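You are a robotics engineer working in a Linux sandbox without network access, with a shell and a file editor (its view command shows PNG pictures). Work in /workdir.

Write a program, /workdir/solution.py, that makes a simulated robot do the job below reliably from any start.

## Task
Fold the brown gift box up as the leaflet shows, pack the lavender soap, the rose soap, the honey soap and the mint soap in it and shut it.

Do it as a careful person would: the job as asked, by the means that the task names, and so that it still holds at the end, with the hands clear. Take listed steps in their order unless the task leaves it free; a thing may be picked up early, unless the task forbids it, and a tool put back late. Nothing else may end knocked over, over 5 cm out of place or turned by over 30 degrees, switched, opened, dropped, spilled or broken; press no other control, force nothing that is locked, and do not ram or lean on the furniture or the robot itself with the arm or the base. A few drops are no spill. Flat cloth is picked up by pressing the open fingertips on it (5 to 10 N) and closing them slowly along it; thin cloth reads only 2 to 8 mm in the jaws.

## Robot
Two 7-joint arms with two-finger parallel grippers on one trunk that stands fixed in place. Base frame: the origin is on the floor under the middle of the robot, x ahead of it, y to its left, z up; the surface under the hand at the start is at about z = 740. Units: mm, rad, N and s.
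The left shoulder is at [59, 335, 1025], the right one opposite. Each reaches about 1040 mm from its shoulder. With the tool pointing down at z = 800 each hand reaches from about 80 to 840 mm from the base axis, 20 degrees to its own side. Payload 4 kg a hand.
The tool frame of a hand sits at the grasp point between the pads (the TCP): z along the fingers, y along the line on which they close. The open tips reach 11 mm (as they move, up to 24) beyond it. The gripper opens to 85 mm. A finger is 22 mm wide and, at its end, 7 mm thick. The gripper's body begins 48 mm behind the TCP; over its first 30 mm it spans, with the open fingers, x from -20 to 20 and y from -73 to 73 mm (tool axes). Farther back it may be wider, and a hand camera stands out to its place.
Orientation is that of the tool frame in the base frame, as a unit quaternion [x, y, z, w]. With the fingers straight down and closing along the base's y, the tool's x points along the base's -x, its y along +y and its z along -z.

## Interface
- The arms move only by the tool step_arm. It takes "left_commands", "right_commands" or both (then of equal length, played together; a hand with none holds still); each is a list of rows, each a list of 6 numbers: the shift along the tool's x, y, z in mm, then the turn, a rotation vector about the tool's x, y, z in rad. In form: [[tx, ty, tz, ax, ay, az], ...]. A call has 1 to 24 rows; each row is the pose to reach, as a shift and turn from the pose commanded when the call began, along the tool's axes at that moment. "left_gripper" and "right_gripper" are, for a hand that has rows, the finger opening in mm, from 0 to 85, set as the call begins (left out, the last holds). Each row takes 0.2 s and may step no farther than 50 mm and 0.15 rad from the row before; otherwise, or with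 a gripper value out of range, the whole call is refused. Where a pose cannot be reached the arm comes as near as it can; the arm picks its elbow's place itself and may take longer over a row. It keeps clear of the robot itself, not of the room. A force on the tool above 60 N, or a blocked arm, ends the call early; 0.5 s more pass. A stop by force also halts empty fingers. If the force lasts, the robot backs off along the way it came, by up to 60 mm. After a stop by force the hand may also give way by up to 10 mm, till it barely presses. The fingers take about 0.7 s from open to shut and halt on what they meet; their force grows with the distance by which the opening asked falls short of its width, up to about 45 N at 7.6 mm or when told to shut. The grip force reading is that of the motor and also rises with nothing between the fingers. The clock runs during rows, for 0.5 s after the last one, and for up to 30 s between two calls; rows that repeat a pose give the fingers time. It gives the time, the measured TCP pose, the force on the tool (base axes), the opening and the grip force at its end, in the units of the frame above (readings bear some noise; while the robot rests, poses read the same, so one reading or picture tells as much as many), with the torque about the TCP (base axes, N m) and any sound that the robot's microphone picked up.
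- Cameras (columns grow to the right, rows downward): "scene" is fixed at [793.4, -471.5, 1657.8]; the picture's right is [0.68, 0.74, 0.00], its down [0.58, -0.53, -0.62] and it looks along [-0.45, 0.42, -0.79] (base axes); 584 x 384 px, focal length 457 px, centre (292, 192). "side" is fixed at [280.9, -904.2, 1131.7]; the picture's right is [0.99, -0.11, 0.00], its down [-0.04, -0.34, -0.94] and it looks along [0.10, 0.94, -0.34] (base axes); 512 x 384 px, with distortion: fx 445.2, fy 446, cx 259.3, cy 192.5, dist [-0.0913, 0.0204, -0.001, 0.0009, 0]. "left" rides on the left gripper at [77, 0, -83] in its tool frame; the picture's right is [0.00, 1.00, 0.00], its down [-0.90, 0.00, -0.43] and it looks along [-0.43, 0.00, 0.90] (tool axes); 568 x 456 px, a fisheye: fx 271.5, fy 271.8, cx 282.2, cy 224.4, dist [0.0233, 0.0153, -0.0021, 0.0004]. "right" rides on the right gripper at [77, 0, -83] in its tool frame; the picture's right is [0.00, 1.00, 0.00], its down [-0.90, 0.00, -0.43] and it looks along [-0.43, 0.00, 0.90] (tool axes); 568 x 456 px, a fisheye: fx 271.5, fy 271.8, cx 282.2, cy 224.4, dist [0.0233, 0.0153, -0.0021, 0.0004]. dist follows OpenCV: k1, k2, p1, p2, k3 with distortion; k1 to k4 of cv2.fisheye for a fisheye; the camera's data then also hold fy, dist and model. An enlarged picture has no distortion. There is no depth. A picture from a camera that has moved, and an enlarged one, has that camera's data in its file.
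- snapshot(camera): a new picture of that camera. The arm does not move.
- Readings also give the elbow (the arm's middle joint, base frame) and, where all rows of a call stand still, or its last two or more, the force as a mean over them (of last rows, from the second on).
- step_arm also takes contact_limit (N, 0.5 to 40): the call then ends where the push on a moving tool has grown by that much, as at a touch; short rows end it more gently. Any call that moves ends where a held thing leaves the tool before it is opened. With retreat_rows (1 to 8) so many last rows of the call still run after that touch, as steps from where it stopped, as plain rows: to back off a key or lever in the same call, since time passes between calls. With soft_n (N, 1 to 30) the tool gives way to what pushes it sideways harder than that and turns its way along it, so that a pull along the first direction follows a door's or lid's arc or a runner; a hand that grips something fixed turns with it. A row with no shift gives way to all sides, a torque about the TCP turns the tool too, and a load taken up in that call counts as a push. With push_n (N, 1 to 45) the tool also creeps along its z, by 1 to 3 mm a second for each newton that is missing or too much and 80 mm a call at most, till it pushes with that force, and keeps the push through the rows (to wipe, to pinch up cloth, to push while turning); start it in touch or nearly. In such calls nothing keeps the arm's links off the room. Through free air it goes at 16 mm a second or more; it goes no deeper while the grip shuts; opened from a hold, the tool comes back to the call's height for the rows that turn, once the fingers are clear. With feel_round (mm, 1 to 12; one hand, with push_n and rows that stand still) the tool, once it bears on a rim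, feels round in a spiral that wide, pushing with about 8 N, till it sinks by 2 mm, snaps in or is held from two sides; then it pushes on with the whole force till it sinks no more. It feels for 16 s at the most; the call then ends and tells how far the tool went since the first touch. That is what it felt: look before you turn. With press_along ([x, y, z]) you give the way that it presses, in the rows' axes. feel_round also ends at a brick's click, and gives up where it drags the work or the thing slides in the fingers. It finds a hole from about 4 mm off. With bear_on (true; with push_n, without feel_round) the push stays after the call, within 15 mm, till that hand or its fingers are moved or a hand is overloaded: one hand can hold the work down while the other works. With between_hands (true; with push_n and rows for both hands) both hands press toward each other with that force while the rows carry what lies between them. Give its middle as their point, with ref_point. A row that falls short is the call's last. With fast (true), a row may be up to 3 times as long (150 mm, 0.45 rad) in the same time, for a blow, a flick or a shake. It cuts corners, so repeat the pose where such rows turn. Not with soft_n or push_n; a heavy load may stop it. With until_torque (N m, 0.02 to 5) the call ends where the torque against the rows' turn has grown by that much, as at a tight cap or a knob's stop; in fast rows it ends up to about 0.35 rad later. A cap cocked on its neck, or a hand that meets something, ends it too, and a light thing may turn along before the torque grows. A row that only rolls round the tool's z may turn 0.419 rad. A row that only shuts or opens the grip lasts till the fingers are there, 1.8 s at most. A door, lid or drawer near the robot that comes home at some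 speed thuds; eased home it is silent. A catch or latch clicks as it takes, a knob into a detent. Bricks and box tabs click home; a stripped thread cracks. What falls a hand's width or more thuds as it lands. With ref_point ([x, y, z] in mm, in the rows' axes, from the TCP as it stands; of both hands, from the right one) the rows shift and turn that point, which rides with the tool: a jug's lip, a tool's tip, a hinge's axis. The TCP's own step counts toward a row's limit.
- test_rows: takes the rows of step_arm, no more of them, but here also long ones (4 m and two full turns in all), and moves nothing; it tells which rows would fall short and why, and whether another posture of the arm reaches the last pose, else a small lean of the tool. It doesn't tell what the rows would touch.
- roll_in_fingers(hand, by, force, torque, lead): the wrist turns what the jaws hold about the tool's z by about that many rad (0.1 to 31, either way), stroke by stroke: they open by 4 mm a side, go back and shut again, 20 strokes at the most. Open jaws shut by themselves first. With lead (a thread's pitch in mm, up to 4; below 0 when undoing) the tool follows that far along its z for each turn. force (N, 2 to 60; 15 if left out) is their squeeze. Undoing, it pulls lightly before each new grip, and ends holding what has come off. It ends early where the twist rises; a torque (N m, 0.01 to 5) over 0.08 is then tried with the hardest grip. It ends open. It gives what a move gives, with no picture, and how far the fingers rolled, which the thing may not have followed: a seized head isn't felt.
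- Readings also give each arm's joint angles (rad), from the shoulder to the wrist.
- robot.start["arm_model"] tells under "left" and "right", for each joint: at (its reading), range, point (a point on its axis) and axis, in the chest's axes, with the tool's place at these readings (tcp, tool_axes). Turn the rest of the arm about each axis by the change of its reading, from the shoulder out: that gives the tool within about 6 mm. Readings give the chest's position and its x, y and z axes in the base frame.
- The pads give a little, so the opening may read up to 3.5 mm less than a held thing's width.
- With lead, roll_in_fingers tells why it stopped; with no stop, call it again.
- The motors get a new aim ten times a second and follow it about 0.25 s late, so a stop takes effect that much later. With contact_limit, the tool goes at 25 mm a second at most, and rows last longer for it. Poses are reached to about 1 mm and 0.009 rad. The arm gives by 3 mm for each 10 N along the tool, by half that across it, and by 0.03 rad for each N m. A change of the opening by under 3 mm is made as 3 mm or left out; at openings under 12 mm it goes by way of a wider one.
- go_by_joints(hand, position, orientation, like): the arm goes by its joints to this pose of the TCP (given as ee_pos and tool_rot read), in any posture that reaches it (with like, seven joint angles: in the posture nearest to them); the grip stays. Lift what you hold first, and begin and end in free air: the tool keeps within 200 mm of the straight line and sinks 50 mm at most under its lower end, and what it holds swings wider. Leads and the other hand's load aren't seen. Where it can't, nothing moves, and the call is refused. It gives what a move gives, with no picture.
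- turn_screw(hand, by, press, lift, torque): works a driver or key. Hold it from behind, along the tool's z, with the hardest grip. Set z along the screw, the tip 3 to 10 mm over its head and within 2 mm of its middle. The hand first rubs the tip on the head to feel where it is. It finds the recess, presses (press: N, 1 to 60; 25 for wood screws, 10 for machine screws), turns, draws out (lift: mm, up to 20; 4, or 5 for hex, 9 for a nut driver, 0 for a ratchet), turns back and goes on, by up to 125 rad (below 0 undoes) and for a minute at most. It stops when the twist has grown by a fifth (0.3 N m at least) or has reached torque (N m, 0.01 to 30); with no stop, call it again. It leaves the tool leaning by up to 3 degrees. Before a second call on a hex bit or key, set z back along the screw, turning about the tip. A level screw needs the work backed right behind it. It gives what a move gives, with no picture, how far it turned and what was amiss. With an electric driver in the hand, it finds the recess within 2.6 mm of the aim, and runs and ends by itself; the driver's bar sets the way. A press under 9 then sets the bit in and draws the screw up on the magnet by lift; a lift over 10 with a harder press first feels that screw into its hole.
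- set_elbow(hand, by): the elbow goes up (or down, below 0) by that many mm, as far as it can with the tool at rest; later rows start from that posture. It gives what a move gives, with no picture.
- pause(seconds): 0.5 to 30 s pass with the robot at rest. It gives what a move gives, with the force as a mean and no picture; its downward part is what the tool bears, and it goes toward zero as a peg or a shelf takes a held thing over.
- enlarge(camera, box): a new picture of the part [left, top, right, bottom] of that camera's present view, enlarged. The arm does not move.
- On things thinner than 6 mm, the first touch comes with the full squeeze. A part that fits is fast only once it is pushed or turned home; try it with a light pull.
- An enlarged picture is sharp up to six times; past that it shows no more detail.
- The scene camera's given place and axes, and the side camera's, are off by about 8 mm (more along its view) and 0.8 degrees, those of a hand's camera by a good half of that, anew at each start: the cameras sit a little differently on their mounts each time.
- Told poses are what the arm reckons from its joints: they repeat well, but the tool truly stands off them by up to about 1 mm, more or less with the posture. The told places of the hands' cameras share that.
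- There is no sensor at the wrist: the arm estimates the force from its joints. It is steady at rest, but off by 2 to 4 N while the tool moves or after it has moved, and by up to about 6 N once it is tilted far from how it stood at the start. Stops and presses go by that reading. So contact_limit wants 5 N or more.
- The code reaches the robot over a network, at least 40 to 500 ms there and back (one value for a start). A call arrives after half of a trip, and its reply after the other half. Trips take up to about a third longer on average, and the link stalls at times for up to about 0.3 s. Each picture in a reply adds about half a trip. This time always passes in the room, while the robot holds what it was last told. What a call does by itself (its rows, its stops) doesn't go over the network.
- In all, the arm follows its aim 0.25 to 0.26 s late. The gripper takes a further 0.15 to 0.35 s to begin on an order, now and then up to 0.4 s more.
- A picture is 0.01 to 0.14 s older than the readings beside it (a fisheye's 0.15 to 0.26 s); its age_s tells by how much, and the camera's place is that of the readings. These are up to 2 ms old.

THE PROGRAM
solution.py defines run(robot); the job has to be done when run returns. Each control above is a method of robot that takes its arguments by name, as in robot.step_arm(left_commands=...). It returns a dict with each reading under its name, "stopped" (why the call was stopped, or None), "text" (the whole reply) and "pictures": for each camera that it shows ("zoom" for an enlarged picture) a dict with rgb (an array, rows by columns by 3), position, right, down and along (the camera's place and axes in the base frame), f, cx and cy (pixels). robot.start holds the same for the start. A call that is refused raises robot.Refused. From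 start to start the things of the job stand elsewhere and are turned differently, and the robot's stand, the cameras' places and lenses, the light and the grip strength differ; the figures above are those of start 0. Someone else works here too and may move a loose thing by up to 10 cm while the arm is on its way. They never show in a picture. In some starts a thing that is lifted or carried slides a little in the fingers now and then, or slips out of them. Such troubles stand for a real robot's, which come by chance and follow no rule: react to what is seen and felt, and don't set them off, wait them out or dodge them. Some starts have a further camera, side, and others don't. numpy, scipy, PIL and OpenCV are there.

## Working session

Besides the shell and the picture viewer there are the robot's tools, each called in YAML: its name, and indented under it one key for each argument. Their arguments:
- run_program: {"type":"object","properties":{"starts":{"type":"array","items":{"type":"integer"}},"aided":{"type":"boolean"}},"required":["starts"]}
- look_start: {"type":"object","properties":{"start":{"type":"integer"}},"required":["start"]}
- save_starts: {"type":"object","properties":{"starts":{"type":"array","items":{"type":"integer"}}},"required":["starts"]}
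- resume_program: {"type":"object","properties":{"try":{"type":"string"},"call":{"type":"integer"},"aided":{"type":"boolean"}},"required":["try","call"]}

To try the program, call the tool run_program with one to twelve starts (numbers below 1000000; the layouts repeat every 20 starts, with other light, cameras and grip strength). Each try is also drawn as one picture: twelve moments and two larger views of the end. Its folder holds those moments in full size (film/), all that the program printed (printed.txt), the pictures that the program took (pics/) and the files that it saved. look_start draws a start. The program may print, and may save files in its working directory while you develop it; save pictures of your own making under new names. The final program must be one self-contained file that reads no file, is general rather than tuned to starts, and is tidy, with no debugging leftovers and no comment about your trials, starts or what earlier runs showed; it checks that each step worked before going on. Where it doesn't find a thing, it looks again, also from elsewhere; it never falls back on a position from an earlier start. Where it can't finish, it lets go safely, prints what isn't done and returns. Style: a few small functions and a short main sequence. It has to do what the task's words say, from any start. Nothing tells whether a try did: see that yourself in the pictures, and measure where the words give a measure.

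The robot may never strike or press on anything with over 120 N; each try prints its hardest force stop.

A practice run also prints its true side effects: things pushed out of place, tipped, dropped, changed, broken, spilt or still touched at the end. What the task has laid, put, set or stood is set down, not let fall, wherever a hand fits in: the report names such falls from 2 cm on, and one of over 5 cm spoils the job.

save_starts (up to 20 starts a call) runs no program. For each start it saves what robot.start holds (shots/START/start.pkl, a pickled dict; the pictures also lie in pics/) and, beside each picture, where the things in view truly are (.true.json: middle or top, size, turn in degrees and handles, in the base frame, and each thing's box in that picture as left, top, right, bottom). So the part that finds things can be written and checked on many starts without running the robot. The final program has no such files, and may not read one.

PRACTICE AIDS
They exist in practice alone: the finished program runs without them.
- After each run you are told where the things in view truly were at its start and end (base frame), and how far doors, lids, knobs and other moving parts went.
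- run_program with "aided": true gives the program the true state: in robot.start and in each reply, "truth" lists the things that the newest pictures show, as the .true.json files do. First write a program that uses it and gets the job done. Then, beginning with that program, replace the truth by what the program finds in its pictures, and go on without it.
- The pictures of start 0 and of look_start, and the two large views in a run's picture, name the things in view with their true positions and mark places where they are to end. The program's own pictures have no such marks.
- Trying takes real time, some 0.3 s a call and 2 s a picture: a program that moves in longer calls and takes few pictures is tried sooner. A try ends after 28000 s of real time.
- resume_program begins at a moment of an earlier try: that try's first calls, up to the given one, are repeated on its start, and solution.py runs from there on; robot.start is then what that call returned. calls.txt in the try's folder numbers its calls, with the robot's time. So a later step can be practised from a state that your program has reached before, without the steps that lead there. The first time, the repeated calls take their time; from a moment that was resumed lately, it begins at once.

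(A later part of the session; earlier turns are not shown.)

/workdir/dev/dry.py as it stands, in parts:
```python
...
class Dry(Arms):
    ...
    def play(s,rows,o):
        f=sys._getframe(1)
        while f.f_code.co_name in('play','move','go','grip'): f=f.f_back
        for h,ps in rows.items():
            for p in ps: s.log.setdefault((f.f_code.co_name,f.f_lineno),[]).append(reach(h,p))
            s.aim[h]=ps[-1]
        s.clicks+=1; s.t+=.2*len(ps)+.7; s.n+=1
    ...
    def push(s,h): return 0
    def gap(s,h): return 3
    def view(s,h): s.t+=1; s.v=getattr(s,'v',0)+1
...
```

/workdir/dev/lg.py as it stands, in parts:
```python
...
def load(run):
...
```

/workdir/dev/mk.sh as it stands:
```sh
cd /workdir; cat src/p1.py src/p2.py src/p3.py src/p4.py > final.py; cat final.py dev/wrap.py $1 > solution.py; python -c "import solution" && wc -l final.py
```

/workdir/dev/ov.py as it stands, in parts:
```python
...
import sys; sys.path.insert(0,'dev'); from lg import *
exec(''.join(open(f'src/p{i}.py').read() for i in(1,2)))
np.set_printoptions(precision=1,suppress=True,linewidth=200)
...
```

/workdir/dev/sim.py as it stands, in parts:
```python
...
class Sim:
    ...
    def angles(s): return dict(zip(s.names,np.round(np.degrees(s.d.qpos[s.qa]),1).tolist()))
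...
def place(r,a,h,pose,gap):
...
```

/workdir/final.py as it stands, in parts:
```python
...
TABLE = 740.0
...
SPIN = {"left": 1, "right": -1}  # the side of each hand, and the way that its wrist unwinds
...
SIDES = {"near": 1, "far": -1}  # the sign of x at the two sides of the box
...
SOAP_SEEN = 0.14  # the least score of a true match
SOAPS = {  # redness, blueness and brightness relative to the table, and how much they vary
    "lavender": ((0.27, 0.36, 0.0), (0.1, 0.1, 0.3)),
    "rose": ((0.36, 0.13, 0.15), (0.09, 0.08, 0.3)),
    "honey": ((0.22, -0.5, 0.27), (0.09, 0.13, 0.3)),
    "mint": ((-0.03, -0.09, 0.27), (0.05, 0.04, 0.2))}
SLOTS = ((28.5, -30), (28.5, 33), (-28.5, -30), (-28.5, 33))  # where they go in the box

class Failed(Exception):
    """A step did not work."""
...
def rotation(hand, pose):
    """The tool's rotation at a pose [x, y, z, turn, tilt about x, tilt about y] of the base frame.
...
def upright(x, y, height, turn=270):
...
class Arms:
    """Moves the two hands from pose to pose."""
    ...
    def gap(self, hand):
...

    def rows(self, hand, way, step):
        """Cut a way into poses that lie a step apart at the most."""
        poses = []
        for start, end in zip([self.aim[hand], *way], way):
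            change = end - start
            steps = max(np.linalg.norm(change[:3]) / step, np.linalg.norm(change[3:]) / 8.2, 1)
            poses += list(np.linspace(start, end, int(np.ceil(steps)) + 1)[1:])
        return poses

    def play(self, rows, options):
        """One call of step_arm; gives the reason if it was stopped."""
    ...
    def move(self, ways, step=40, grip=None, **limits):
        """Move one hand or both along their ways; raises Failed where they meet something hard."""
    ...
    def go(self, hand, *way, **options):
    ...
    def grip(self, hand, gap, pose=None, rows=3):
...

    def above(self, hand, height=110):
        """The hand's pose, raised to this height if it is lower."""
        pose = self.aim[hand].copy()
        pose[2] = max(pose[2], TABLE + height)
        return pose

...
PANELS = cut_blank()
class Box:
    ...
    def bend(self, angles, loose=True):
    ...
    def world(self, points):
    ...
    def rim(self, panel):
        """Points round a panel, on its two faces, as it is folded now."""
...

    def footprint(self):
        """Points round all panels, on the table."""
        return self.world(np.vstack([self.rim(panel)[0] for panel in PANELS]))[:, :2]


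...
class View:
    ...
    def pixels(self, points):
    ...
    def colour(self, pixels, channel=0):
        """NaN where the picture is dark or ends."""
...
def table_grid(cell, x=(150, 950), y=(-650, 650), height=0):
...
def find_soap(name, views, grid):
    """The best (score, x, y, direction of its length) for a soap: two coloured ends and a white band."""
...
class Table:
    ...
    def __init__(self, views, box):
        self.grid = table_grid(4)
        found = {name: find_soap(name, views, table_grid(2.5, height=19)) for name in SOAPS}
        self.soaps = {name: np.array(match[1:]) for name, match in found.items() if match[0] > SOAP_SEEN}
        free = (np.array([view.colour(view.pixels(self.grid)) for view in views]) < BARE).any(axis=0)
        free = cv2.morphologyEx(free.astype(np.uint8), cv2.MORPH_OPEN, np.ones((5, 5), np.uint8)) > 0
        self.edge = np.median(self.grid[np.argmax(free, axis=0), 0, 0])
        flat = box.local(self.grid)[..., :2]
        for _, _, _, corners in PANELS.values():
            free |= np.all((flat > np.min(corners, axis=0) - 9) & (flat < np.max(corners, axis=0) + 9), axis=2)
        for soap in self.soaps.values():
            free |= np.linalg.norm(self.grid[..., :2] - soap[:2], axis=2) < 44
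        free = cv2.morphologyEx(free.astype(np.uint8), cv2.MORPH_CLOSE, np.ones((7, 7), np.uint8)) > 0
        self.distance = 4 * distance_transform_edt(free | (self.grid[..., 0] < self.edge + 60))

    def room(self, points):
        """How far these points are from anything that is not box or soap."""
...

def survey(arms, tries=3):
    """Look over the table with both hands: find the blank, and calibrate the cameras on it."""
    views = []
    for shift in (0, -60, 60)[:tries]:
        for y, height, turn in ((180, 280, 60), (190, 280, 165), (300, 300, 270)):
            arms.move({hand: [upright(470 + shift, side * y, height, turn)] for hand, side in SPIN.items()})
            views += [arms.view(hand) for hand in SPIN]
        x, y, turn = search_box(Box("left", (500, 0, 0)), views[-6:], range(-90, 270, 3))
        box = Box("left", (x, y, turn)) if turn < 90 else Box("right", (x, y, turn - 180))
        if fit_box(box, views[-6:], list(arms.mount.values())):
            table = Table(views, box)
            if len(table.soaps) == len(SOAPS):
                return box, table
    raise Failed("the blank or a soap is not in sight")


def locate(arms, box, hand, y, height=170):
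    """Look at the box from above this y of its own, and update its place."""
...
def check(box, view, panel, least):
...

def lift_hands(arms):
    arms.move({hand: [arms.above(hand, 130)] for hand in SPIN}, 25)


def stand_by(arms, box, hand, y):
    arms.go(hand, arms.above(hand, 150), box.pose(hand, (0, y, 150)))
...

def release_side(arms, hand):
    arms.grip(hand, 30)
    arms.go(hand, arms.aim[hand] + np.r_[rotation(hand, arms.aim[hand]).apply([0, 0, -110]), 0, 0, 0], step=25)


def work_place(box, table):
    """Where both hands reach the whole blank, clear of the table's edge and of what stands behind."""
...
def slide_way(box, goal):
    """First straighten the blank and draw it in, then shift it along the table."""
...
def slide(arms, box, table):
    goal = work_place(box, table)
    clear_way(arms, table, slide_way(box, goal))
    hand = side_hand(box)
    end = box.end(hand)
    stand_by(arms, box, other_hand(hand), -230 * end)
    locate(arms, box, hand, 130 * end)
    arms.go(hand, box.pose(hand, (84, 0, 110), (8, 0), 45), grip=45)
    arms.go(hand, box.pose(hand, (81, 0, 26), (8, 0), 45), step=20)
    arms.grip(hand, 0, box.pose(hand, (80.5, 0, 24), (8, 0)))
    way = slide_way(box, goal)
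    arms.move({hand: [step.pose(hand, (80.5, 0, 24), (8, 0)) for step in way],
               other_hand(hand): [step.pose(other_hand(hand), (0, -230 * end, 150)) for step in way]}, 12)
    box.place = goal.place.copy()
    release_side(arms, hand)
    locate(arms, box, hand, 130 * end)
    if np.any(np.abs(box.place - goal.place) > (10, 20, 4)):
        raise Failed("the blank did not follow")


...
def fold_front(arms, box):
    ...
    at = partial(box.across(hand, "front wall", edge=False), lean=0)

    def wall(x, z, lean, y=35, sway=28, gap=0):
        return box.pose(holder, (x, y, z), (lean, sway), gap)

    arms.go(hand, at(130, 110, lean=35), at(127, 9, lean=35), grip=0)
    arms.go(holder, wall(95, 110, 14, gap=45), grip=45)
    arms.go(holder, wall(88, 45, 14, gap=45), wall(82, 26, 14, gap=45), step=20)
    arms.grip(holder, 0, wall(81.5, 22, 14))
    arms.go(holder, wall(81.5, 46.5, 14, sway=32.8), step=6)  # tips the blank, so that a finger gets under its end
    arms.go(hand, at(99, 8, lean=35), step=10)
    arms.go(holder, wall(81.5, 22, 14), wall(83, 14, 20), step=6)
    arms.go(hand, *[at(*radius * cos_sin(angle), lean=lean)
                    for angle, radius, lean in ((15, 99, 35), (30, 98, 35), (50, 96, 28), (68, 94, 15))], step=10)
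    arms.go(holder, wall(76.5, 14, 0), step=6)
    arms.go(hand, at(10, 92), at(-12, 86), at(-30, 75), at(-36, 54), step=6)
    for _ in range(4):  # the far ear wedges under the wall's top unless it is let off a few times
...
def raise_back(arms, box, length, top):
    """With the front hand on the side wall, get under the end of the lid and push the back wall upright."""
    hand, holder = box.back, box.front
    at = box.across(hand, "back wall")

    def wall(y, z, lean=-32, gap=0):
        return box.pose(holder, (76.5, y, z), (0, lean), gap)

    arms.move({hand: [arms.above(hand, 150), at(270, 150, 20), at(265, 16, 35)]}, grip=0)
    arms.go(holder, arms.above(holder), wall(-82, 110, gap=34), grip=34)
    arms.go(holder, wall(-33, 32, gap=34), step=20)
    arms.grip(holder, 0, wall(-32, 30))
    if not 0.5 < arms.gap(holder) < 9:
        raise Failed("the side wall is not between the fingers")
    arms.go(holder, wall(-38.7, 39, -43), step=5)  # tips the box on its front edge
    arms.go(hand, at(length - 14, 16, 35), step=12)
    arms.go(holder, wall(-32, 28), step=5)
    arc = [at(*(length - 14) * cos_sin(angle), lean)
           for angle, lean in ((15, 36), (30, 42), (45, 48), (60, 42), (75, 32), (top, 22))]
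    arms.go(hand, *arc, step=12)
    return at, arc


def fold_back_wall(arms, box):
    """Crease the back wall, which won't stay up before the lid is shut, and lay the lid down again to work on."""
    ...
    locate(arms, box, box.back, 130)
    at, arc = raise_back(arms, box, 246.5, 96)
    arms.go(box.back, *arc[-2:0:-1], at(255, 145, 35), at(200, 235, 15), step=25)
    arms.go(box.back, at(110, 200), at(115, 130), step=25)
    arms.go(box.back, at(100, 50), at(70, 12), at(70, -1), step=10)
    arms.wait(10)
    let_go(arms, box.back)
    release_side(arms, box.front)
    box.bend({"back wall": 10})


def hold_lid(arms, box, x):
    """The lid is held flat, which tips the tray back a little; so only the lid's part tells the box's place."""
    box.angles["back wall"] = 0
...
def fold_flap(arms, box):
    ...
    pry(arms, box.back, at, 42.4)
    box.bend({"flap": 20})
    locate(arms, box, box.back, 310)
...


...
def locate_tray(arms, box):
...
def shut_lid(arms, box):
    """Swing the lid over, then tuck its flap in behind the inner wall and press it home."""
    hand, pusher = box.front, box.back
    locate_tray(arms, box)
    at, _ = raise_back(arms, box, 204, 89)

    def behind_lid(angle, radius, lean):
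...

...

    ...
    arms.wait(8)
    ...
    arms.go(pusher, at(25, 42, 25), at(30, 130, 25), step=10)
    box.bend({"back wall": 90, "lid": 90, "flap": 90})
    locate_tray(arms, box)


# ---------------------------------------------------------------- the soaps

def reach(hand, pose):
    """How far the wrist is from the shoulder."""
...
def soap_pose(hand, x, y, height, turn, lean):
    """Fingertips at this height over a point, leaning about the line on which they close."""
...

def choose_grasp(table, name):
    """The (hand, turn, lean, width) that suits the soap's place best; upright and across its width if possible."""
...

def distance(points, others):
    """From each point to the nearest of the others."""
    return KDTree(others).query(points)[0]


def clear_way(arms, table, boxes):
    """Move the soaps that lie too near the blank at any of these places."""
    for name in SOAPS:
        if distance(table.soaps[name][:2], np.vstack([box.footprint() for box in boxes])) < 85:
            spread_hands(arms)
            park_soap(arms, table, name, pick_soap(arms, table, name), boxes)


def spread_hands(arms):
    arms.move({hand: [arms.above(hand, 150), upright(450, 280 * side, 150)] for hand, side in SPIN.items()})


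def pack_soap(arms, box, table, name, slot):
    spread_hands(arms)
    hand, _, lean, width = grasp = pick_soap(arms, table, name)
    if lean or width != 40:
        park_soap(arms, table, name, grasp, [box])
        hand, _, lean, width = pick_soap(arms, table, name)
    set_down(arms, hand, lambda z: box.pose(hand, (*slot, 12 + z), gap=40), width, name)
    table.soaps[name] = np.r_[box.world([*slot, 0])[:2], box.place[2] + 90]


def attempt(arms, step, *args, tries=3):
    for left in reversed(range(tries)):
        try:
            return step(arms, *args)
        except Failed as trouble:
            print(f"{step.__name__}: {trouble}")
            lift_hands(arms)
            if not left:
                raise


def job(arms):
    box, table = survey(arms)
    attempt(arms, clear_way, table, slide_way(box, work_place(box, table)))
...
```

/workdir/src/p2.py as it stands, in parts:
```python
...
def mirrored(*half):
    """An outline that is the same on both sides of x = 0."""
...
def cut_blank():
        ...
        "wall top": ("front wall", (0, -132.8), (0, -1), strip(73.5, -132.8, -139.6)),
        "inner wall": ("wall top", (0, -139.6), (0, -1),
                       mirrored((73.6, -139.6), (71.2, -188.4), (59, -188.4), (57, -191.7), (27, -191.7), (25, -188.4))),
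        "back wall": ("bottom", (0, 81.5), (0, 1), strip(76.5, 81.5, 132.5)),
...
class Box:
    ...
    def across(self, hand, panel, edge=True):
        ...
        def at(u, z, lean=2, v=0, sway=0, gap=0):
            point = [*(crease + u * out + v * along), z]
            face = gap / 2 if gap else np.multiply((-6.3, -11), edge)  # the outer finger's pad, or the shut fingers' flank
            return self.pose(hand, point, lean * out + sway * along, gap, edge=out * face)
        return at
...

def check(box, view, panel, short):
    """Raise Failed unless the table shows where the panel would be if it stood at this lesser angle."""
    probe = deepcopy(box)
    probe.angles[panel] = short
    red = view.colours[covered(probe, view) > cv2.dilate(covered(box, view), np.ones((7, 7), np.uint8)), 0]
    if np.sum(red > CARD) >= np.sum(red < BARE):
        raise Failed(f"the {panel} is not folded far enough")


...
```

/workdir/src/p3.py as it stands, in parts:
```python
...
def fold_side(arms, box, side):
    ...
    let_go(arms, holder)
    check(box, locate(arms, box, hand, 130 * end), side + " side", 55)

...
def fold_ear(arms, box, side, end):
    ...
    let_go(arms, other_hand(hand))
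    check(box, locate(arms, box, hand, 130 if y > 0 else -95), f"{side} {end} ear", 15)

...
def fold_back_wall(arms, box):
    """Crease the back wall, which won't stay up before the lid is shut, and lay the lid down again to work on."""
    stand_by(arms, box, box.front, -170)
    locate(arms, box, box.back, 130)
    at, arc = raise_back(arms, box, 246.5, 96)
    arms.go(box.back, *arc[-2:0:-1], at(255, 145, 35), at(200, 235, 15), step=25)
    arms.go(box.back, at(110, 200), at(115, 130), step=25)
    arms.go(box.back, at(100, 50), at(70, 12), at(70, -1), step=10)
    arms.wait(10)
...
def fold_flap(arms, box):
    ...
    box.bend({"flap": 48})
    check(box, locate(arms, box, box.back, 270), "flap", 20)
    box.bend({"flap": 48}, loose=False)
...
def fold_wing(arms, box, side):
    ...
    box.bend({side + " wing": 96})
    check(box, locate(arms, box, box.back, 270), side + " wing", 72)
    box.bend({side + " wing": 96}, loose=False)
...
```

```bash
cd /workdir && python - <<'E'
import re
def sub(f,a,b,n=1):
    s=open(f).read(); assert s.count(a)>=1,(f,a); assert n==0 or s.count(a)==n,(f,a,s.count(a)); open(f,'w').write(s.replace(a,b))
p1,p2,p3,p4=[f'src/p{i}.py' for i in(1,2,3,4)]
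sub(p1,'''SLOTS = ((28.5, -30), (28.5, 33), (-28.5, -30), (-28.5, 33))  # where they go in the box''',
'''SLOTS = dict(zip(SOAPS, ((28.5, -30), (28.5, 33), (-28.5, -30), (-28.5, 33))))  # where they go in the box''')
sub(p1,'''    def above(self, hand, height=110):''','''    def touch(self, hand, pose):
        """Move towards a pose until the hand meets something; gives how far short of it the hand stands."""
        self.play({hand: self.rows(hand, [pose], 6)}, {"contact_limit": 12})
        return np.linalg.norm(self.aim[hand][:3] - pose[:3])

    def above(self, hand, height=110):''')
sub(p2,'''            face = gap / 2 if gap else np.multiply((-6.3, -11), edge)  # the outer finger's pad, or the shut fingers' flank
''','''            face = gap / 2 if gap else np.multiply((-6.3, -11), edge)  # the outer pad, or the shut fingers' flank
''')
sub(p2,'''def check(box, view, panel, short):
    """Raise Failed unless the table shows where the panel would be if it stood at this lesser angle."""
    probe = deepcopy(box)
    probe.angles[panel] = short
''','''def check(box, view, short):
    """Raise Failed unless the table shows where these panels would be if they stood at these lesser angles."""
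    probe = deepcopy(box)
    probe.bend(short)
''')
sub(p2,'''        raise Failed(f"the {panel} is not folded far enough")
''','''        raise Failed(f"the {min(short)} is not folded far enough")


def is_packed(box, view, name):
    """Whether the soap's white band, which is bluer than card, shows at its place in the box."""
    band = box.world([(*np.add(SLOTS[name], (x, y)), 22) for x in range(-12, 13, 2) for y in range(-6, 7, 2)])
    return np.mean(view.colour(view.pixels(band), 1) > -0.06) > 0.5
''')
sub(p2,'''        self.grid = table_grid(4)
        found''','''        self.box, self.grid = box, table_grid(4)
        found''')
sub(p3,'''def survey(arms, tries=3):
    """Look over the table with both hands: find the blank, and calibrate the cameras on it."""
    views = []
    for shift in (0, -60, 60)[:tries]:
        for y, height, turn in ((180, 280, 60), (190, 280, 165), (300, 300, 270)):
            arms.move({hand: [upright(470 + shift, side * y, height, turn)] for hand, side in SPIN.items()})
            views += [arms.view(hand) for hand in SPIN]
        x, y, turn''','''def look_round(arms):
    """Yields pictures of the whole table from both hands; each further round adds some from elsewhere."""
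    views = []
    for x in (470, 410, 530):
        for y, height, turn in ((180, 280, 60), (190, 280, 165), (300, 300, 270)):
            arms.move({hand: [arms.above(hand, 200), upright(x, side * y, height, turn)] for hand, side in SPIN.items()})
            views += [arms.view(hand) for hand in SPIN]
        yield views


def survey(arms):
    """Find the blank and the soaps, and calibrate the cameras on the blank."""
    for views in look_round(arms):
        x, y, turn''')
sub(p3,'''def lift_hands(arms):
    arms.move({hand: [arms.above(hand, 130)] for hand in SPIN}, 25)


''','')
sub(p3,'''check(box, locate(arms, box, hand, 130 * end), side + " side", 55)''','''check(box, locate(arms, box, hand, 130 * end), {side + " side": 55})''')
sub(p3,'''def release_side(arms, hand):
''','''def grip_side(arms, hand, pose):
    arms.grip(hand, 0, pose, 5)
    if not arms.holds_card(hand):
        raise Failed("the side wall is not between the fingers")


def release_side(arms, hand):
''')
sub(p1,'''    def rows(self, hand, way, step):''','''    def holds_card(self, hand):
        return 1 < self.gap(hand) < 12

    def rows(self, hand, way, step):''')
sub(p3,'''    arms.grip(hand, 0, box.pose(hand, (80.5, 0, 24), (8, 0)))''','''    grip_side(arms, hand, box.pose(hand, (80.5, 0, 24), (8, 0)))''')
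sub(p3,'''    arms.grip(holder, 0, wall(81.5, 22, 14))''','''    grip_side(arms, holder, wall(81.5, 22, 14))''')
sub(p3,'''    arms.grip(holder, 0, wall(-32, 30))
    if not 0.5 < arms.gap(holder) < 9:
        raise Failed("the side wall is not between the fingers")
''','''    grip_side(arms, holder, wall(-32, 30))
''')
sub(p3,''' f"{side} {end} ear", 15)''',''' {f"{side} {end} ear": 15})''')
sub(p3,'''"flap", 20)''','''{"flap": 20})''')
sub(p3,''' side + " wing", 72)''',''' {side + " wing": 72})''')
sub(p3,'''    at, arc = raise_back(arms, box, 246.5, 96)
''','''    at, arc = raise_back(arms, box, 246.5, 96)
    box.bend({"back wall": 80})
    view = arms.view(box.back)
''')
sub(p3,'''    release_side(arms, box.front)
    box.bend({"back wall": 10})
''','''    release_side(arms, box.front)
    try:
        check(box, view, {"back wall": 0})
    finally:
        box.bend({"back wall": 10})
''')
sub(p3,'''    hand, pusher = box.front, box.back
    locate_tray(arms, box)
''','''    hand, pusher = box.front, box.back
    box.bend({"back wall": 10, "lid": 0})
    locate_tray(arms, box)
''')
sub(p3,'''    box.bend({"back wall": 90, "lid": 90, "flap": 90})
    locate_tray(arms, box)
''','''    box.bend({"back wall": 90, "lid": 90, "flap": 90})
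    check(box, locate_tray(arms, box), {"back wall": 0, "lid": 0})
    stand_by(arms, box, hand, -230)
    check(box, locate(arms, box, pusher, 60), {"lid": 78})
''')
s=open(p3).read()
i=s.index('def choose_grasp')
s=s[:i]+'''def distance(points, others):
    """From each point to the nearest of the others."""
    return KDTree(others).query(points)[0]


def choose_grasp(table, name):
    """The (hand, turn, lean, width) that suits the soap's place best; upright and across its width if possible."""
    x, y, direction = table.soaps[name]
    hand = "left" if y > 0 else "right"
    others = [soap[:2] for other, soap in table.soaps.items() if other != name]
    walls = table.box.footprint(above=12)
    options = []
    for quarter in range(4):
        turn = (SPIN[hand] * direction + 90 * quarter + 40) % 360 - 40
        for lean in (0, -10, 10, -20, 20):
            width, pose = 55 if quarter % 2 else 40, soap_pose(hand, x, y, 9, turn, lean)
            spots = pose[:3] + rotation(hand, pose).apply([[0, 55, -60], [0, -55, -60], [85, 0, -100], [0, 0, -250]])
            fingers = [x, y] + rotation(hand, pose).apply([[0, width / 2 + 18, 0], [0, -width / 2 - 18, 0]])[:, :2]
            lacks = [*((25, 25, 35, 65) - table.room(spots)), reach(hand, pose) - 715, 280 - reach(hand, pose),
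                     *(45 - distance(fingers, others)), *(25 - distance(fingers, walls)), 2 * (abs(turn - 165) - 115)]
            options.append((np.maximum(lacks, 0).sum() + abs(lean) / 2 + (width - 40) / 2 + abs(turn - 200) / 100,
                            hand, turn, lean, width))
    return min(options)[1:]


def spread_hands(arms):
    arms.move({hand: [arms.above(hand, 150), upright(450, 280 * side, 150)] for hand, side in SPIN.items()})


def travel(arms, hand, pose, **options):
    """Go over to a pose along the table's near part, away from what stands at the back."""
    start = arms.above(hand, pose[2] - TABLE)
    corner = (start + pose) / 2
    corner[:2] = (start[0], pose[1]) if start[0] < pose[0] else (pose[0], start[1])
    corner[2] = start[2]
    arms.go(hand, start, corner, pose, **options)


def seek_soap(arms, name):
    """Look for a lost soap on the whole table."""
    for views in look_round(arms):
        score, *place = find_soap(name, views, table_grid(2.5, height=19))
        if score > SOAP_SEEN:
            return place
    raise Failed(f"the {name} soap is not in sight")


def approach_soap(arms, table, name):
    """Look at the soap from right above, until it lies where it was last seen; gives the grasp."""
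    for _ in range(5):
        hand, turn, lean, width = choose_grasp(table, name)
        x, y, _ = table.soaps[name]
        spread_hands(arms)
        travel(arms, hand, soap_pose(hand, x, y, 120, turn, lean), grip=85)
        arms.go(hand, soap_pose(hand, x, y, 75, turn, lean))
        grid = table_grid(1.25, (x - 150, x + 150), (y - 150, y + 150), 19)
        score, *place = find_soap(name, [arms.view(hand)], grid)
        table.soaps[name] = np.array(place if score > SOAP_SEEN else seek_soap(arms, name))
        if score > SOAP_SEEN and np.linalg.norm(table.soaps[name][:2] - (x, y)) < 15:
            return hand, turn + (SPIN[hand] * place[2] - turn + 45) % 90 - 45, lean, width
    raise Failed(f"the {name} soap is not to be made out")


def pick_soap(arms, table, name):
    hand, turn, lean, width = grasp = approach_soap(arms, table, name)
    at = partial(soap_pose, hand, *table.soaps[name][:2], turn=turn, lean=lean)
    arms.go(hand, at(45), at(32), grip=width + 24, step=15)
    if arms.touch(hand, at(9)) > 4:
        raise Failed(f"the fingers do not get round the {name} soap")
    arms.grip(hand, width - 4, rows=5)
    if abs(arms.gap(hand) - width) > 2:
        arms.grip(hand, width + 24, rows=5)
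        raise Failed(f"the {name} soap is not in the fingers")
    arms.go(hand, at(120), step=25)
    return grasp


def lower_soap(arms, hand, at, width, name):
    """Bring the held soap down along the poses at(height of its underside); gives the height where it rests."""
    travel(arms, hand, at(111), step=30)
    arms.go(hand, at(60), step=25)
    if arms.gap(hand) < width - 2:
        raise Failed(f"the {name} soap slipped out of the fingers")
    return arms.touch(hand, at(0.5))


def release_soap(arms, hand, at, width):
    arms.grip(hand, width + 7)
    arms.go(hand, at(50), step=15)
    arms.go(hand, at(111))


def park_soap(arms, table, name, grasp, boxes):
    """Set the held soap down on the nearest free spot that is in easy reach and out of the blank's way."""
    hand, _, lean, width = grasp
    spots = table.grid[::3, ::3, :2].reshape(-1, 2)
    others = [soap[:2] for other, soap in table.soaps.items() if other != name]
    far = np.linalg.norm(spots - [59, 335 * SPIN[hand]], axis=1)
    lacks = [110 - distance(spots, np.vstack([box.footprint() for box in boxes])), 105 - distance(spots, others),
             130 - table.room(spots), table.edge + 50 - spots[:, 0], far - 600, 350 - far,
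             np.abs(spots[:, 1] - SPIN[hand] * 320) - 200]
    x, y = spots[np.argmin(np.maximum(lacks, 0).sum(axis=0) + distance(spots, [table.soaps[name][:2]]) / 20)]

    def at(z):
        return soap_pose(hand, x, y, 9 + z, 180, lean)

    lower_soap(arms, hand, at, width, name)
    release_soap(arms, hand, at, width)
    table.soaps[name] = np.array([x, y, 0 if width == 40 else 90])


def clear_way(arms, table, boxes):
    """Move the soaps that lie too near the blank at any of these places."""
    for name in SOAPS:
        if distance(table.soaps[name][:2], np.vstack([box.footprint() for box in boxes])) < 85:
            park_soap(arms, table, name, pick_soap(arms, table, name), boxes)


def pack_soap(arms, box, table, name):
    """A soap that can't be taken upright and across its width is first set down where it can."""
    hand, _, lean, width = grasp = pick_soap(arms, table, name)
    if lean or width != 40:
        park_soap(arms, table, name, grasp, [box])
        hand, _, lean, width = grasp = pick_soap(arms, table, name)

    def at(z):
        return box.pose(hand, (*SLOTS[name], 12 + z), gap=40)

    if lean or width != 40 or lower_soap(arms, hand, at, width, name) > 14:
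        park_soap(arms, table, name, grasp, [box])
        raise Failed(f"the {name} soap does not go into its place")
    release_soap(arms, hand, at, width)
    table.soaps[name] = np.r_[box.world([*SLOTS[name], 0])[:2], box.place[2] + 90]


def pack_soaps(arms, box, table):
    """Bring the soaps one by one, until the camera sees each at its place."""
    for _ in range(len(SOAPS) + 1):
        view = locate_tray(arms, box)
        missing = [name for name in SOAPS if not is_packed(box, view, name)]
        if not missing:
            return
        pack_soap(arms, box, table, missing[0])
    raise Failed(f"the {missing[0]} soap does not stay in its place")
'''
open(p3,'w').write(s)
sub(p2,'''    def footprint(self):
        """Points round all panels, on the table."""
        return self.world(np.vstack([self.rim(panel)[0] for panel in PANELS]))[:, :2]
''','''    def footprint(self, above=-9):
        """The x and y of the points round all panels that stand above this height."""
        points = np.vstack([self.rim(panel)[0] for panel in PANELS])
        return self.world(points[points[:, 2] > above])[:, :2]
''')
open(p4,'w').write('''
# ---------------------------------------------------------------- the job

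def withdraw(arms):
    """Let go of the card, and lift both hands."""
    for hand in filter(arms.holds_card, SPIN):
        release_side(arms, hand)
    arms.move({hand: [arms.above(hand, 130)] for hand in SPIN}, 25)


def attempt(arms, step, *args):
    for left in reversed(range(5)):
        try:
            return step(arms, *args)
        except Failed as trouble:
            print(f"{step.__name__}: {trouble}")
            withdraw(arms)
            if not left:
                raise


def job(arms):
    box, table = survey(arms)
    attempt(arms, clear_way, table, slide_way(box, work_place(box, table)))
    attempt(arms, fold_side, box, "near")
    attempt(arms, slide, box, table)
    attempt(arms, fold_side, box, "far")
    for end in ("back", "front"):
        for side in ("far", "near"):
            attempt(arms, fold_ear, box, side, end)
    attempt(arms, fold_front, box)
    attempt(arms, fold_back_wall, box)
    attempt(arms, fold_flap, box)
    for side in SIDES:
        attempt(arms, fold_wing, box, side)
    attempt(arms, pack_soaps, box, table)
    attempt(arms, shut_lid, box)
    spread_hands(arms)


def run(robot):
    arms = Arms(robot)
    try:
        job(arms)
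    except (Failed, robot.Refused) as trouble:
        print("not done:", trouble)
''')
E
sh dev/mk.sh; awk 'length>120{print FILENAME": "FNR}' src/*.py; python -c "
from scipy.spatial import KDTree; import numpy as np
print(KDTree(np.zeros((0,2))).query(np.zeros((2,2))))"; python -m pyflakes final.py 2>&1 | head
```

```text
1031 final.py
src/p2.py: 19
src/p3.py: 6
(array([inf, inf]), array([0, 0]))
python3.13: No module named pyflakes
```

```bash
cd /workdir && grep -n -A8 "^def hold_lid" dev/final_036.py; grep -n -B3 -A3 '"back wall": 10' dev/final_036.py; grep -n -A12 "^def fold_flap" dev/final_036.py
```

```text
716:def hold_lid(arms, box, x):
717-    """The lid is held flat, which tips the tray back a little; so only the lid's part tells the box's place."""
718-    box.angles["back wall"] = 0
719-    box.loose = {panel for panel in PANELS if box.angles[panel]}
720-    hold(arms, box, box.front, (x, 190), 26, 310)
721-
722-
723-def fold_flap(arms, box):
724-    """The flap is creased lightly: pressing on the inner wall is what keeps the lid shut."""
710-    arms.wait(10)
711-    let_go(arms, box.back)
712-    release_side(arms, box.front)
713:    box.bend({"back wall": 10})
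714-
715-
716-def hold_lid(arms, box, x):
723:def fold_flap(arms, box):
724-    """The flap is creased lightly: pressing on the inner wall is what keeps the lid shut."""
725-    hold_lid(arms, box, 0)
726-    at = box.across(box.back, "flap")
727-    pry(arms, box.back, at, 42.4)
728-    box.bend({"flap": 20})
729-    locate(arms, box, box.back, 310)
730-    crease(arms, box.back, partial(at, lean=8), 42.4, 100, 0, 0)
731-    box.bend({"flap": 48})
732-    check(box, locate(arms, box, box.back, 310), "flap", 35)
733-    let_go(arms, box.front)
734-
735-
```

```bash
cd /workdir && cat > dev/ed.py <<'E'
def sub(f,a,b,n=1):
    s=open(f).read(); assert s.count(a)>=1,(f,a); assert n==0 or s.count(a)==n,(f,a,s.count(a)); open(f,'w').write(s.replace(a,b))
p1,p2,p3,p4=[f'/workdir/src/p{i}.py' for i in(1,2,3,4)]
E
python - <<'E'
exec(open('dev/ed.py').read())
sub(p3,'''    box.angles["back wall"] = 0
''','''    box.bend({"back wall": 0}, loose=False)
''')
sub(p3,'''    stand_by(arms, box, box.front, -170)
    locate(arms, box, box.back, 130)
    at, arc = raise_back(arms, box, 246.5, 96)
    box.bend({"back wall": 80})
    view = arms.view(box.back)
''','''    box.bend({"back wall": 0})
    stand_by(arms, box, box.front, -170)
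    locate(arms, box, box.back, 130)
    at, arc = raise_back(arms, box, 246.5, 96)
    box.bend({"back wall": 80})
    check(box, arms.view(box.back), {"back wall": 0})
''')
sub(p3,'''    try:
        check(box, view, {"back wall": 0})
    finally:
        box.bend({"back wall": 10})
''','')
sub(p3,'''            arms.move({hand: [arms.above(hand, 200), upright(x, side * y, height, turn)] for hand, side in SPIN.items()})''',
'''            arms.move({hand: [upright(x, side * y, height, turn)] for hand, side in SPIN.items()})''')
sub(p3,'''def spread_hands(arms):
    arms.move({hand: [arms.above(hand, 150), upright(450, 280 * side, 150)] for hand, side in SPIN.items()})


''','')
sub(p3,'''def seek_soap(arms, name):
    """Look for a lost soap on the whole table."""
''','''def spread_hands(arms):
    for hand, side in SPIN.items():
        travel(arms, hand, upright(450, 280 * side, 150))


def seek_soap(arms, name):
    """Look for a lost soap on the whole table."""
    spread_hands(arms)
''')
sub(p2,'''        "inner wall": ("wall top", (0, -139.6), (0, -1),
                       mirrored((73.6, -139.6), (71.2, -188.4), (59, -188.4), (57, -191.7), (27, -191.7), (25, -188.4))),''',
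'''        "inner wall": ("wall top", (0, -139.6), (0, -1), mirrored(
            (73.6, -139.6), (71.2, -188.4), (59, -188.4), (57, -191.7), (27, -191.7), (25, -188.4))),''')
E
sh dev/mk.sh; awk 'length>120{print FILENAME": "FNR}' src/*.py
sed -i 's/def gap(s,h): return 3/def gap(s,h): return 3\n    def drag(s,h): return 0/' dev/dry.py; PYTHONPATH=dev python dev/dry.py
```

```text
1030 final.pyTraceback (most recent call last):
  File "/workdir/dev/dry.py", line 2, in <module>
    exec(''.join(open(f'src/p{i}.py').read() for i in(1,2,3,4)))
    ~~~~^^^^^^^^^^^^^^^^^^^^^^^^^^^^^^^^^^^^^^^^^^^^^^^^^^^^^^^^
  File "<string>", line 10, in <module>
ModuleNotFoundError: No module named 'cv2'
```

```bash
cd /workdir && python dev/dry.py
```

```text
(420, 70, 0) 565 274 30 {('crease', 549): (245, 635), ('crease', 550): (251, 586), ('crease', 553): (270, 589), ('fold_ear', 635): (281, 572), ('fold_front', 666): (286, 295), ('fold_front', 668): (277, 299), ('raise_back', 716): (285, 287), ('raise_back', 718): (285, 291)}
(520, -10, 0) 566 274 30 {('locate', 482): (355, 727), ('pry', 528): (338, 721), ('pry', 529): (336, 706), ('pry', 531): (340, 701), ('pry', 536): (333, 720), ('pry', 537): (352, 727)}
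0 [520.  71.  -7.] right {}
1 [503.  82.   8.] right {}
2 [564.  49. -10.] right {}
3 [459.  27.  -9.] right {}
4 [556.  10.  -6.] right {}
5 [415. -32.   0.] left {}
6 [440.  -4.  17.] right {}
7 [605.  -7.  10.] left {}
8 [ 385. -134.  -27.] left {'hold': (261, 261), 'let_go': (266, 289)}
9 [612.  56. -18.] left {}
10 [571.  63. -22.] left {}
11 [498.  64. -31.] left {}
12 [536. 161. -25.] left {}
13 [482. -54. -24.] left {}
14 [522. -46.  27.] right {}
15 [514.  32. -19.] left {}
16 [ 474. -105.    1.] left {}
17 [426. 122.  31.] right {}
18 [413.  78.  22.] right {}
19 [454. -37.  -1.] left {}
```

```bash
cd /workdir && sed -i 's/s.log.setdefault((f.f_code.co_name,f.f_lineno),\[\])/s.log.setdefault((f.f_code.co_name,f.f_lineno,f.f_back.f_code.co_name),[])/' dev/dry.py && python dev/dry.py | head -2; python - <<'E'
import sys; sys.path.insert(0,'/workdir/dev')
from lg import *
for run in('036_start0','036_start9','036_start13'):
    L=load(run); print(run,L[10].get('edge'),L[20].get('edge'),L[-1]['place'])
E
```

```text
(420, 70, 0) 565 274 30 {('fold_ear', 635, '<module>'): (281, 572), ('fold_front', 666, '<module>'): (286, 295), ('fold_front', 668, '<module>'): (277, 299), ('raise_back', 716, 'fold_back_wall'): (285, 287), ('raise_back', 718, 'fold_back_wall'): (285, 291), ('crease', 549, 'fold_wing'): (245, 546), ('crease', 550, 'fold_wing'): (251, 520), ('crease', 553, 'fold_wing'): (270, 530), ('raise_back', 716, 'shut_lid'): (285, 287), ('raise_back', 718, 'shut_lid'): (285, 291)}
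(520, -10, 0) 566 274 30 {('pry', 528, 'fold_side'): (459, 721), ('pry', 529, 'fold_side'): (458, 706), ('pry', 531, 'fold_side'): (461, 701), ('pry', 536, 'fold_side'): (457, 720), ('pry', 537, 'fold_side'): (478, 727), ('locate', 482, 'fold_side'): (462, 727)}
036_start0 None 214.0 [457.  55.  -1.]
036_start9 None 366.0 [522.   4.   0.]
036_start13 None 314.0 [464. -44.   2.]
```

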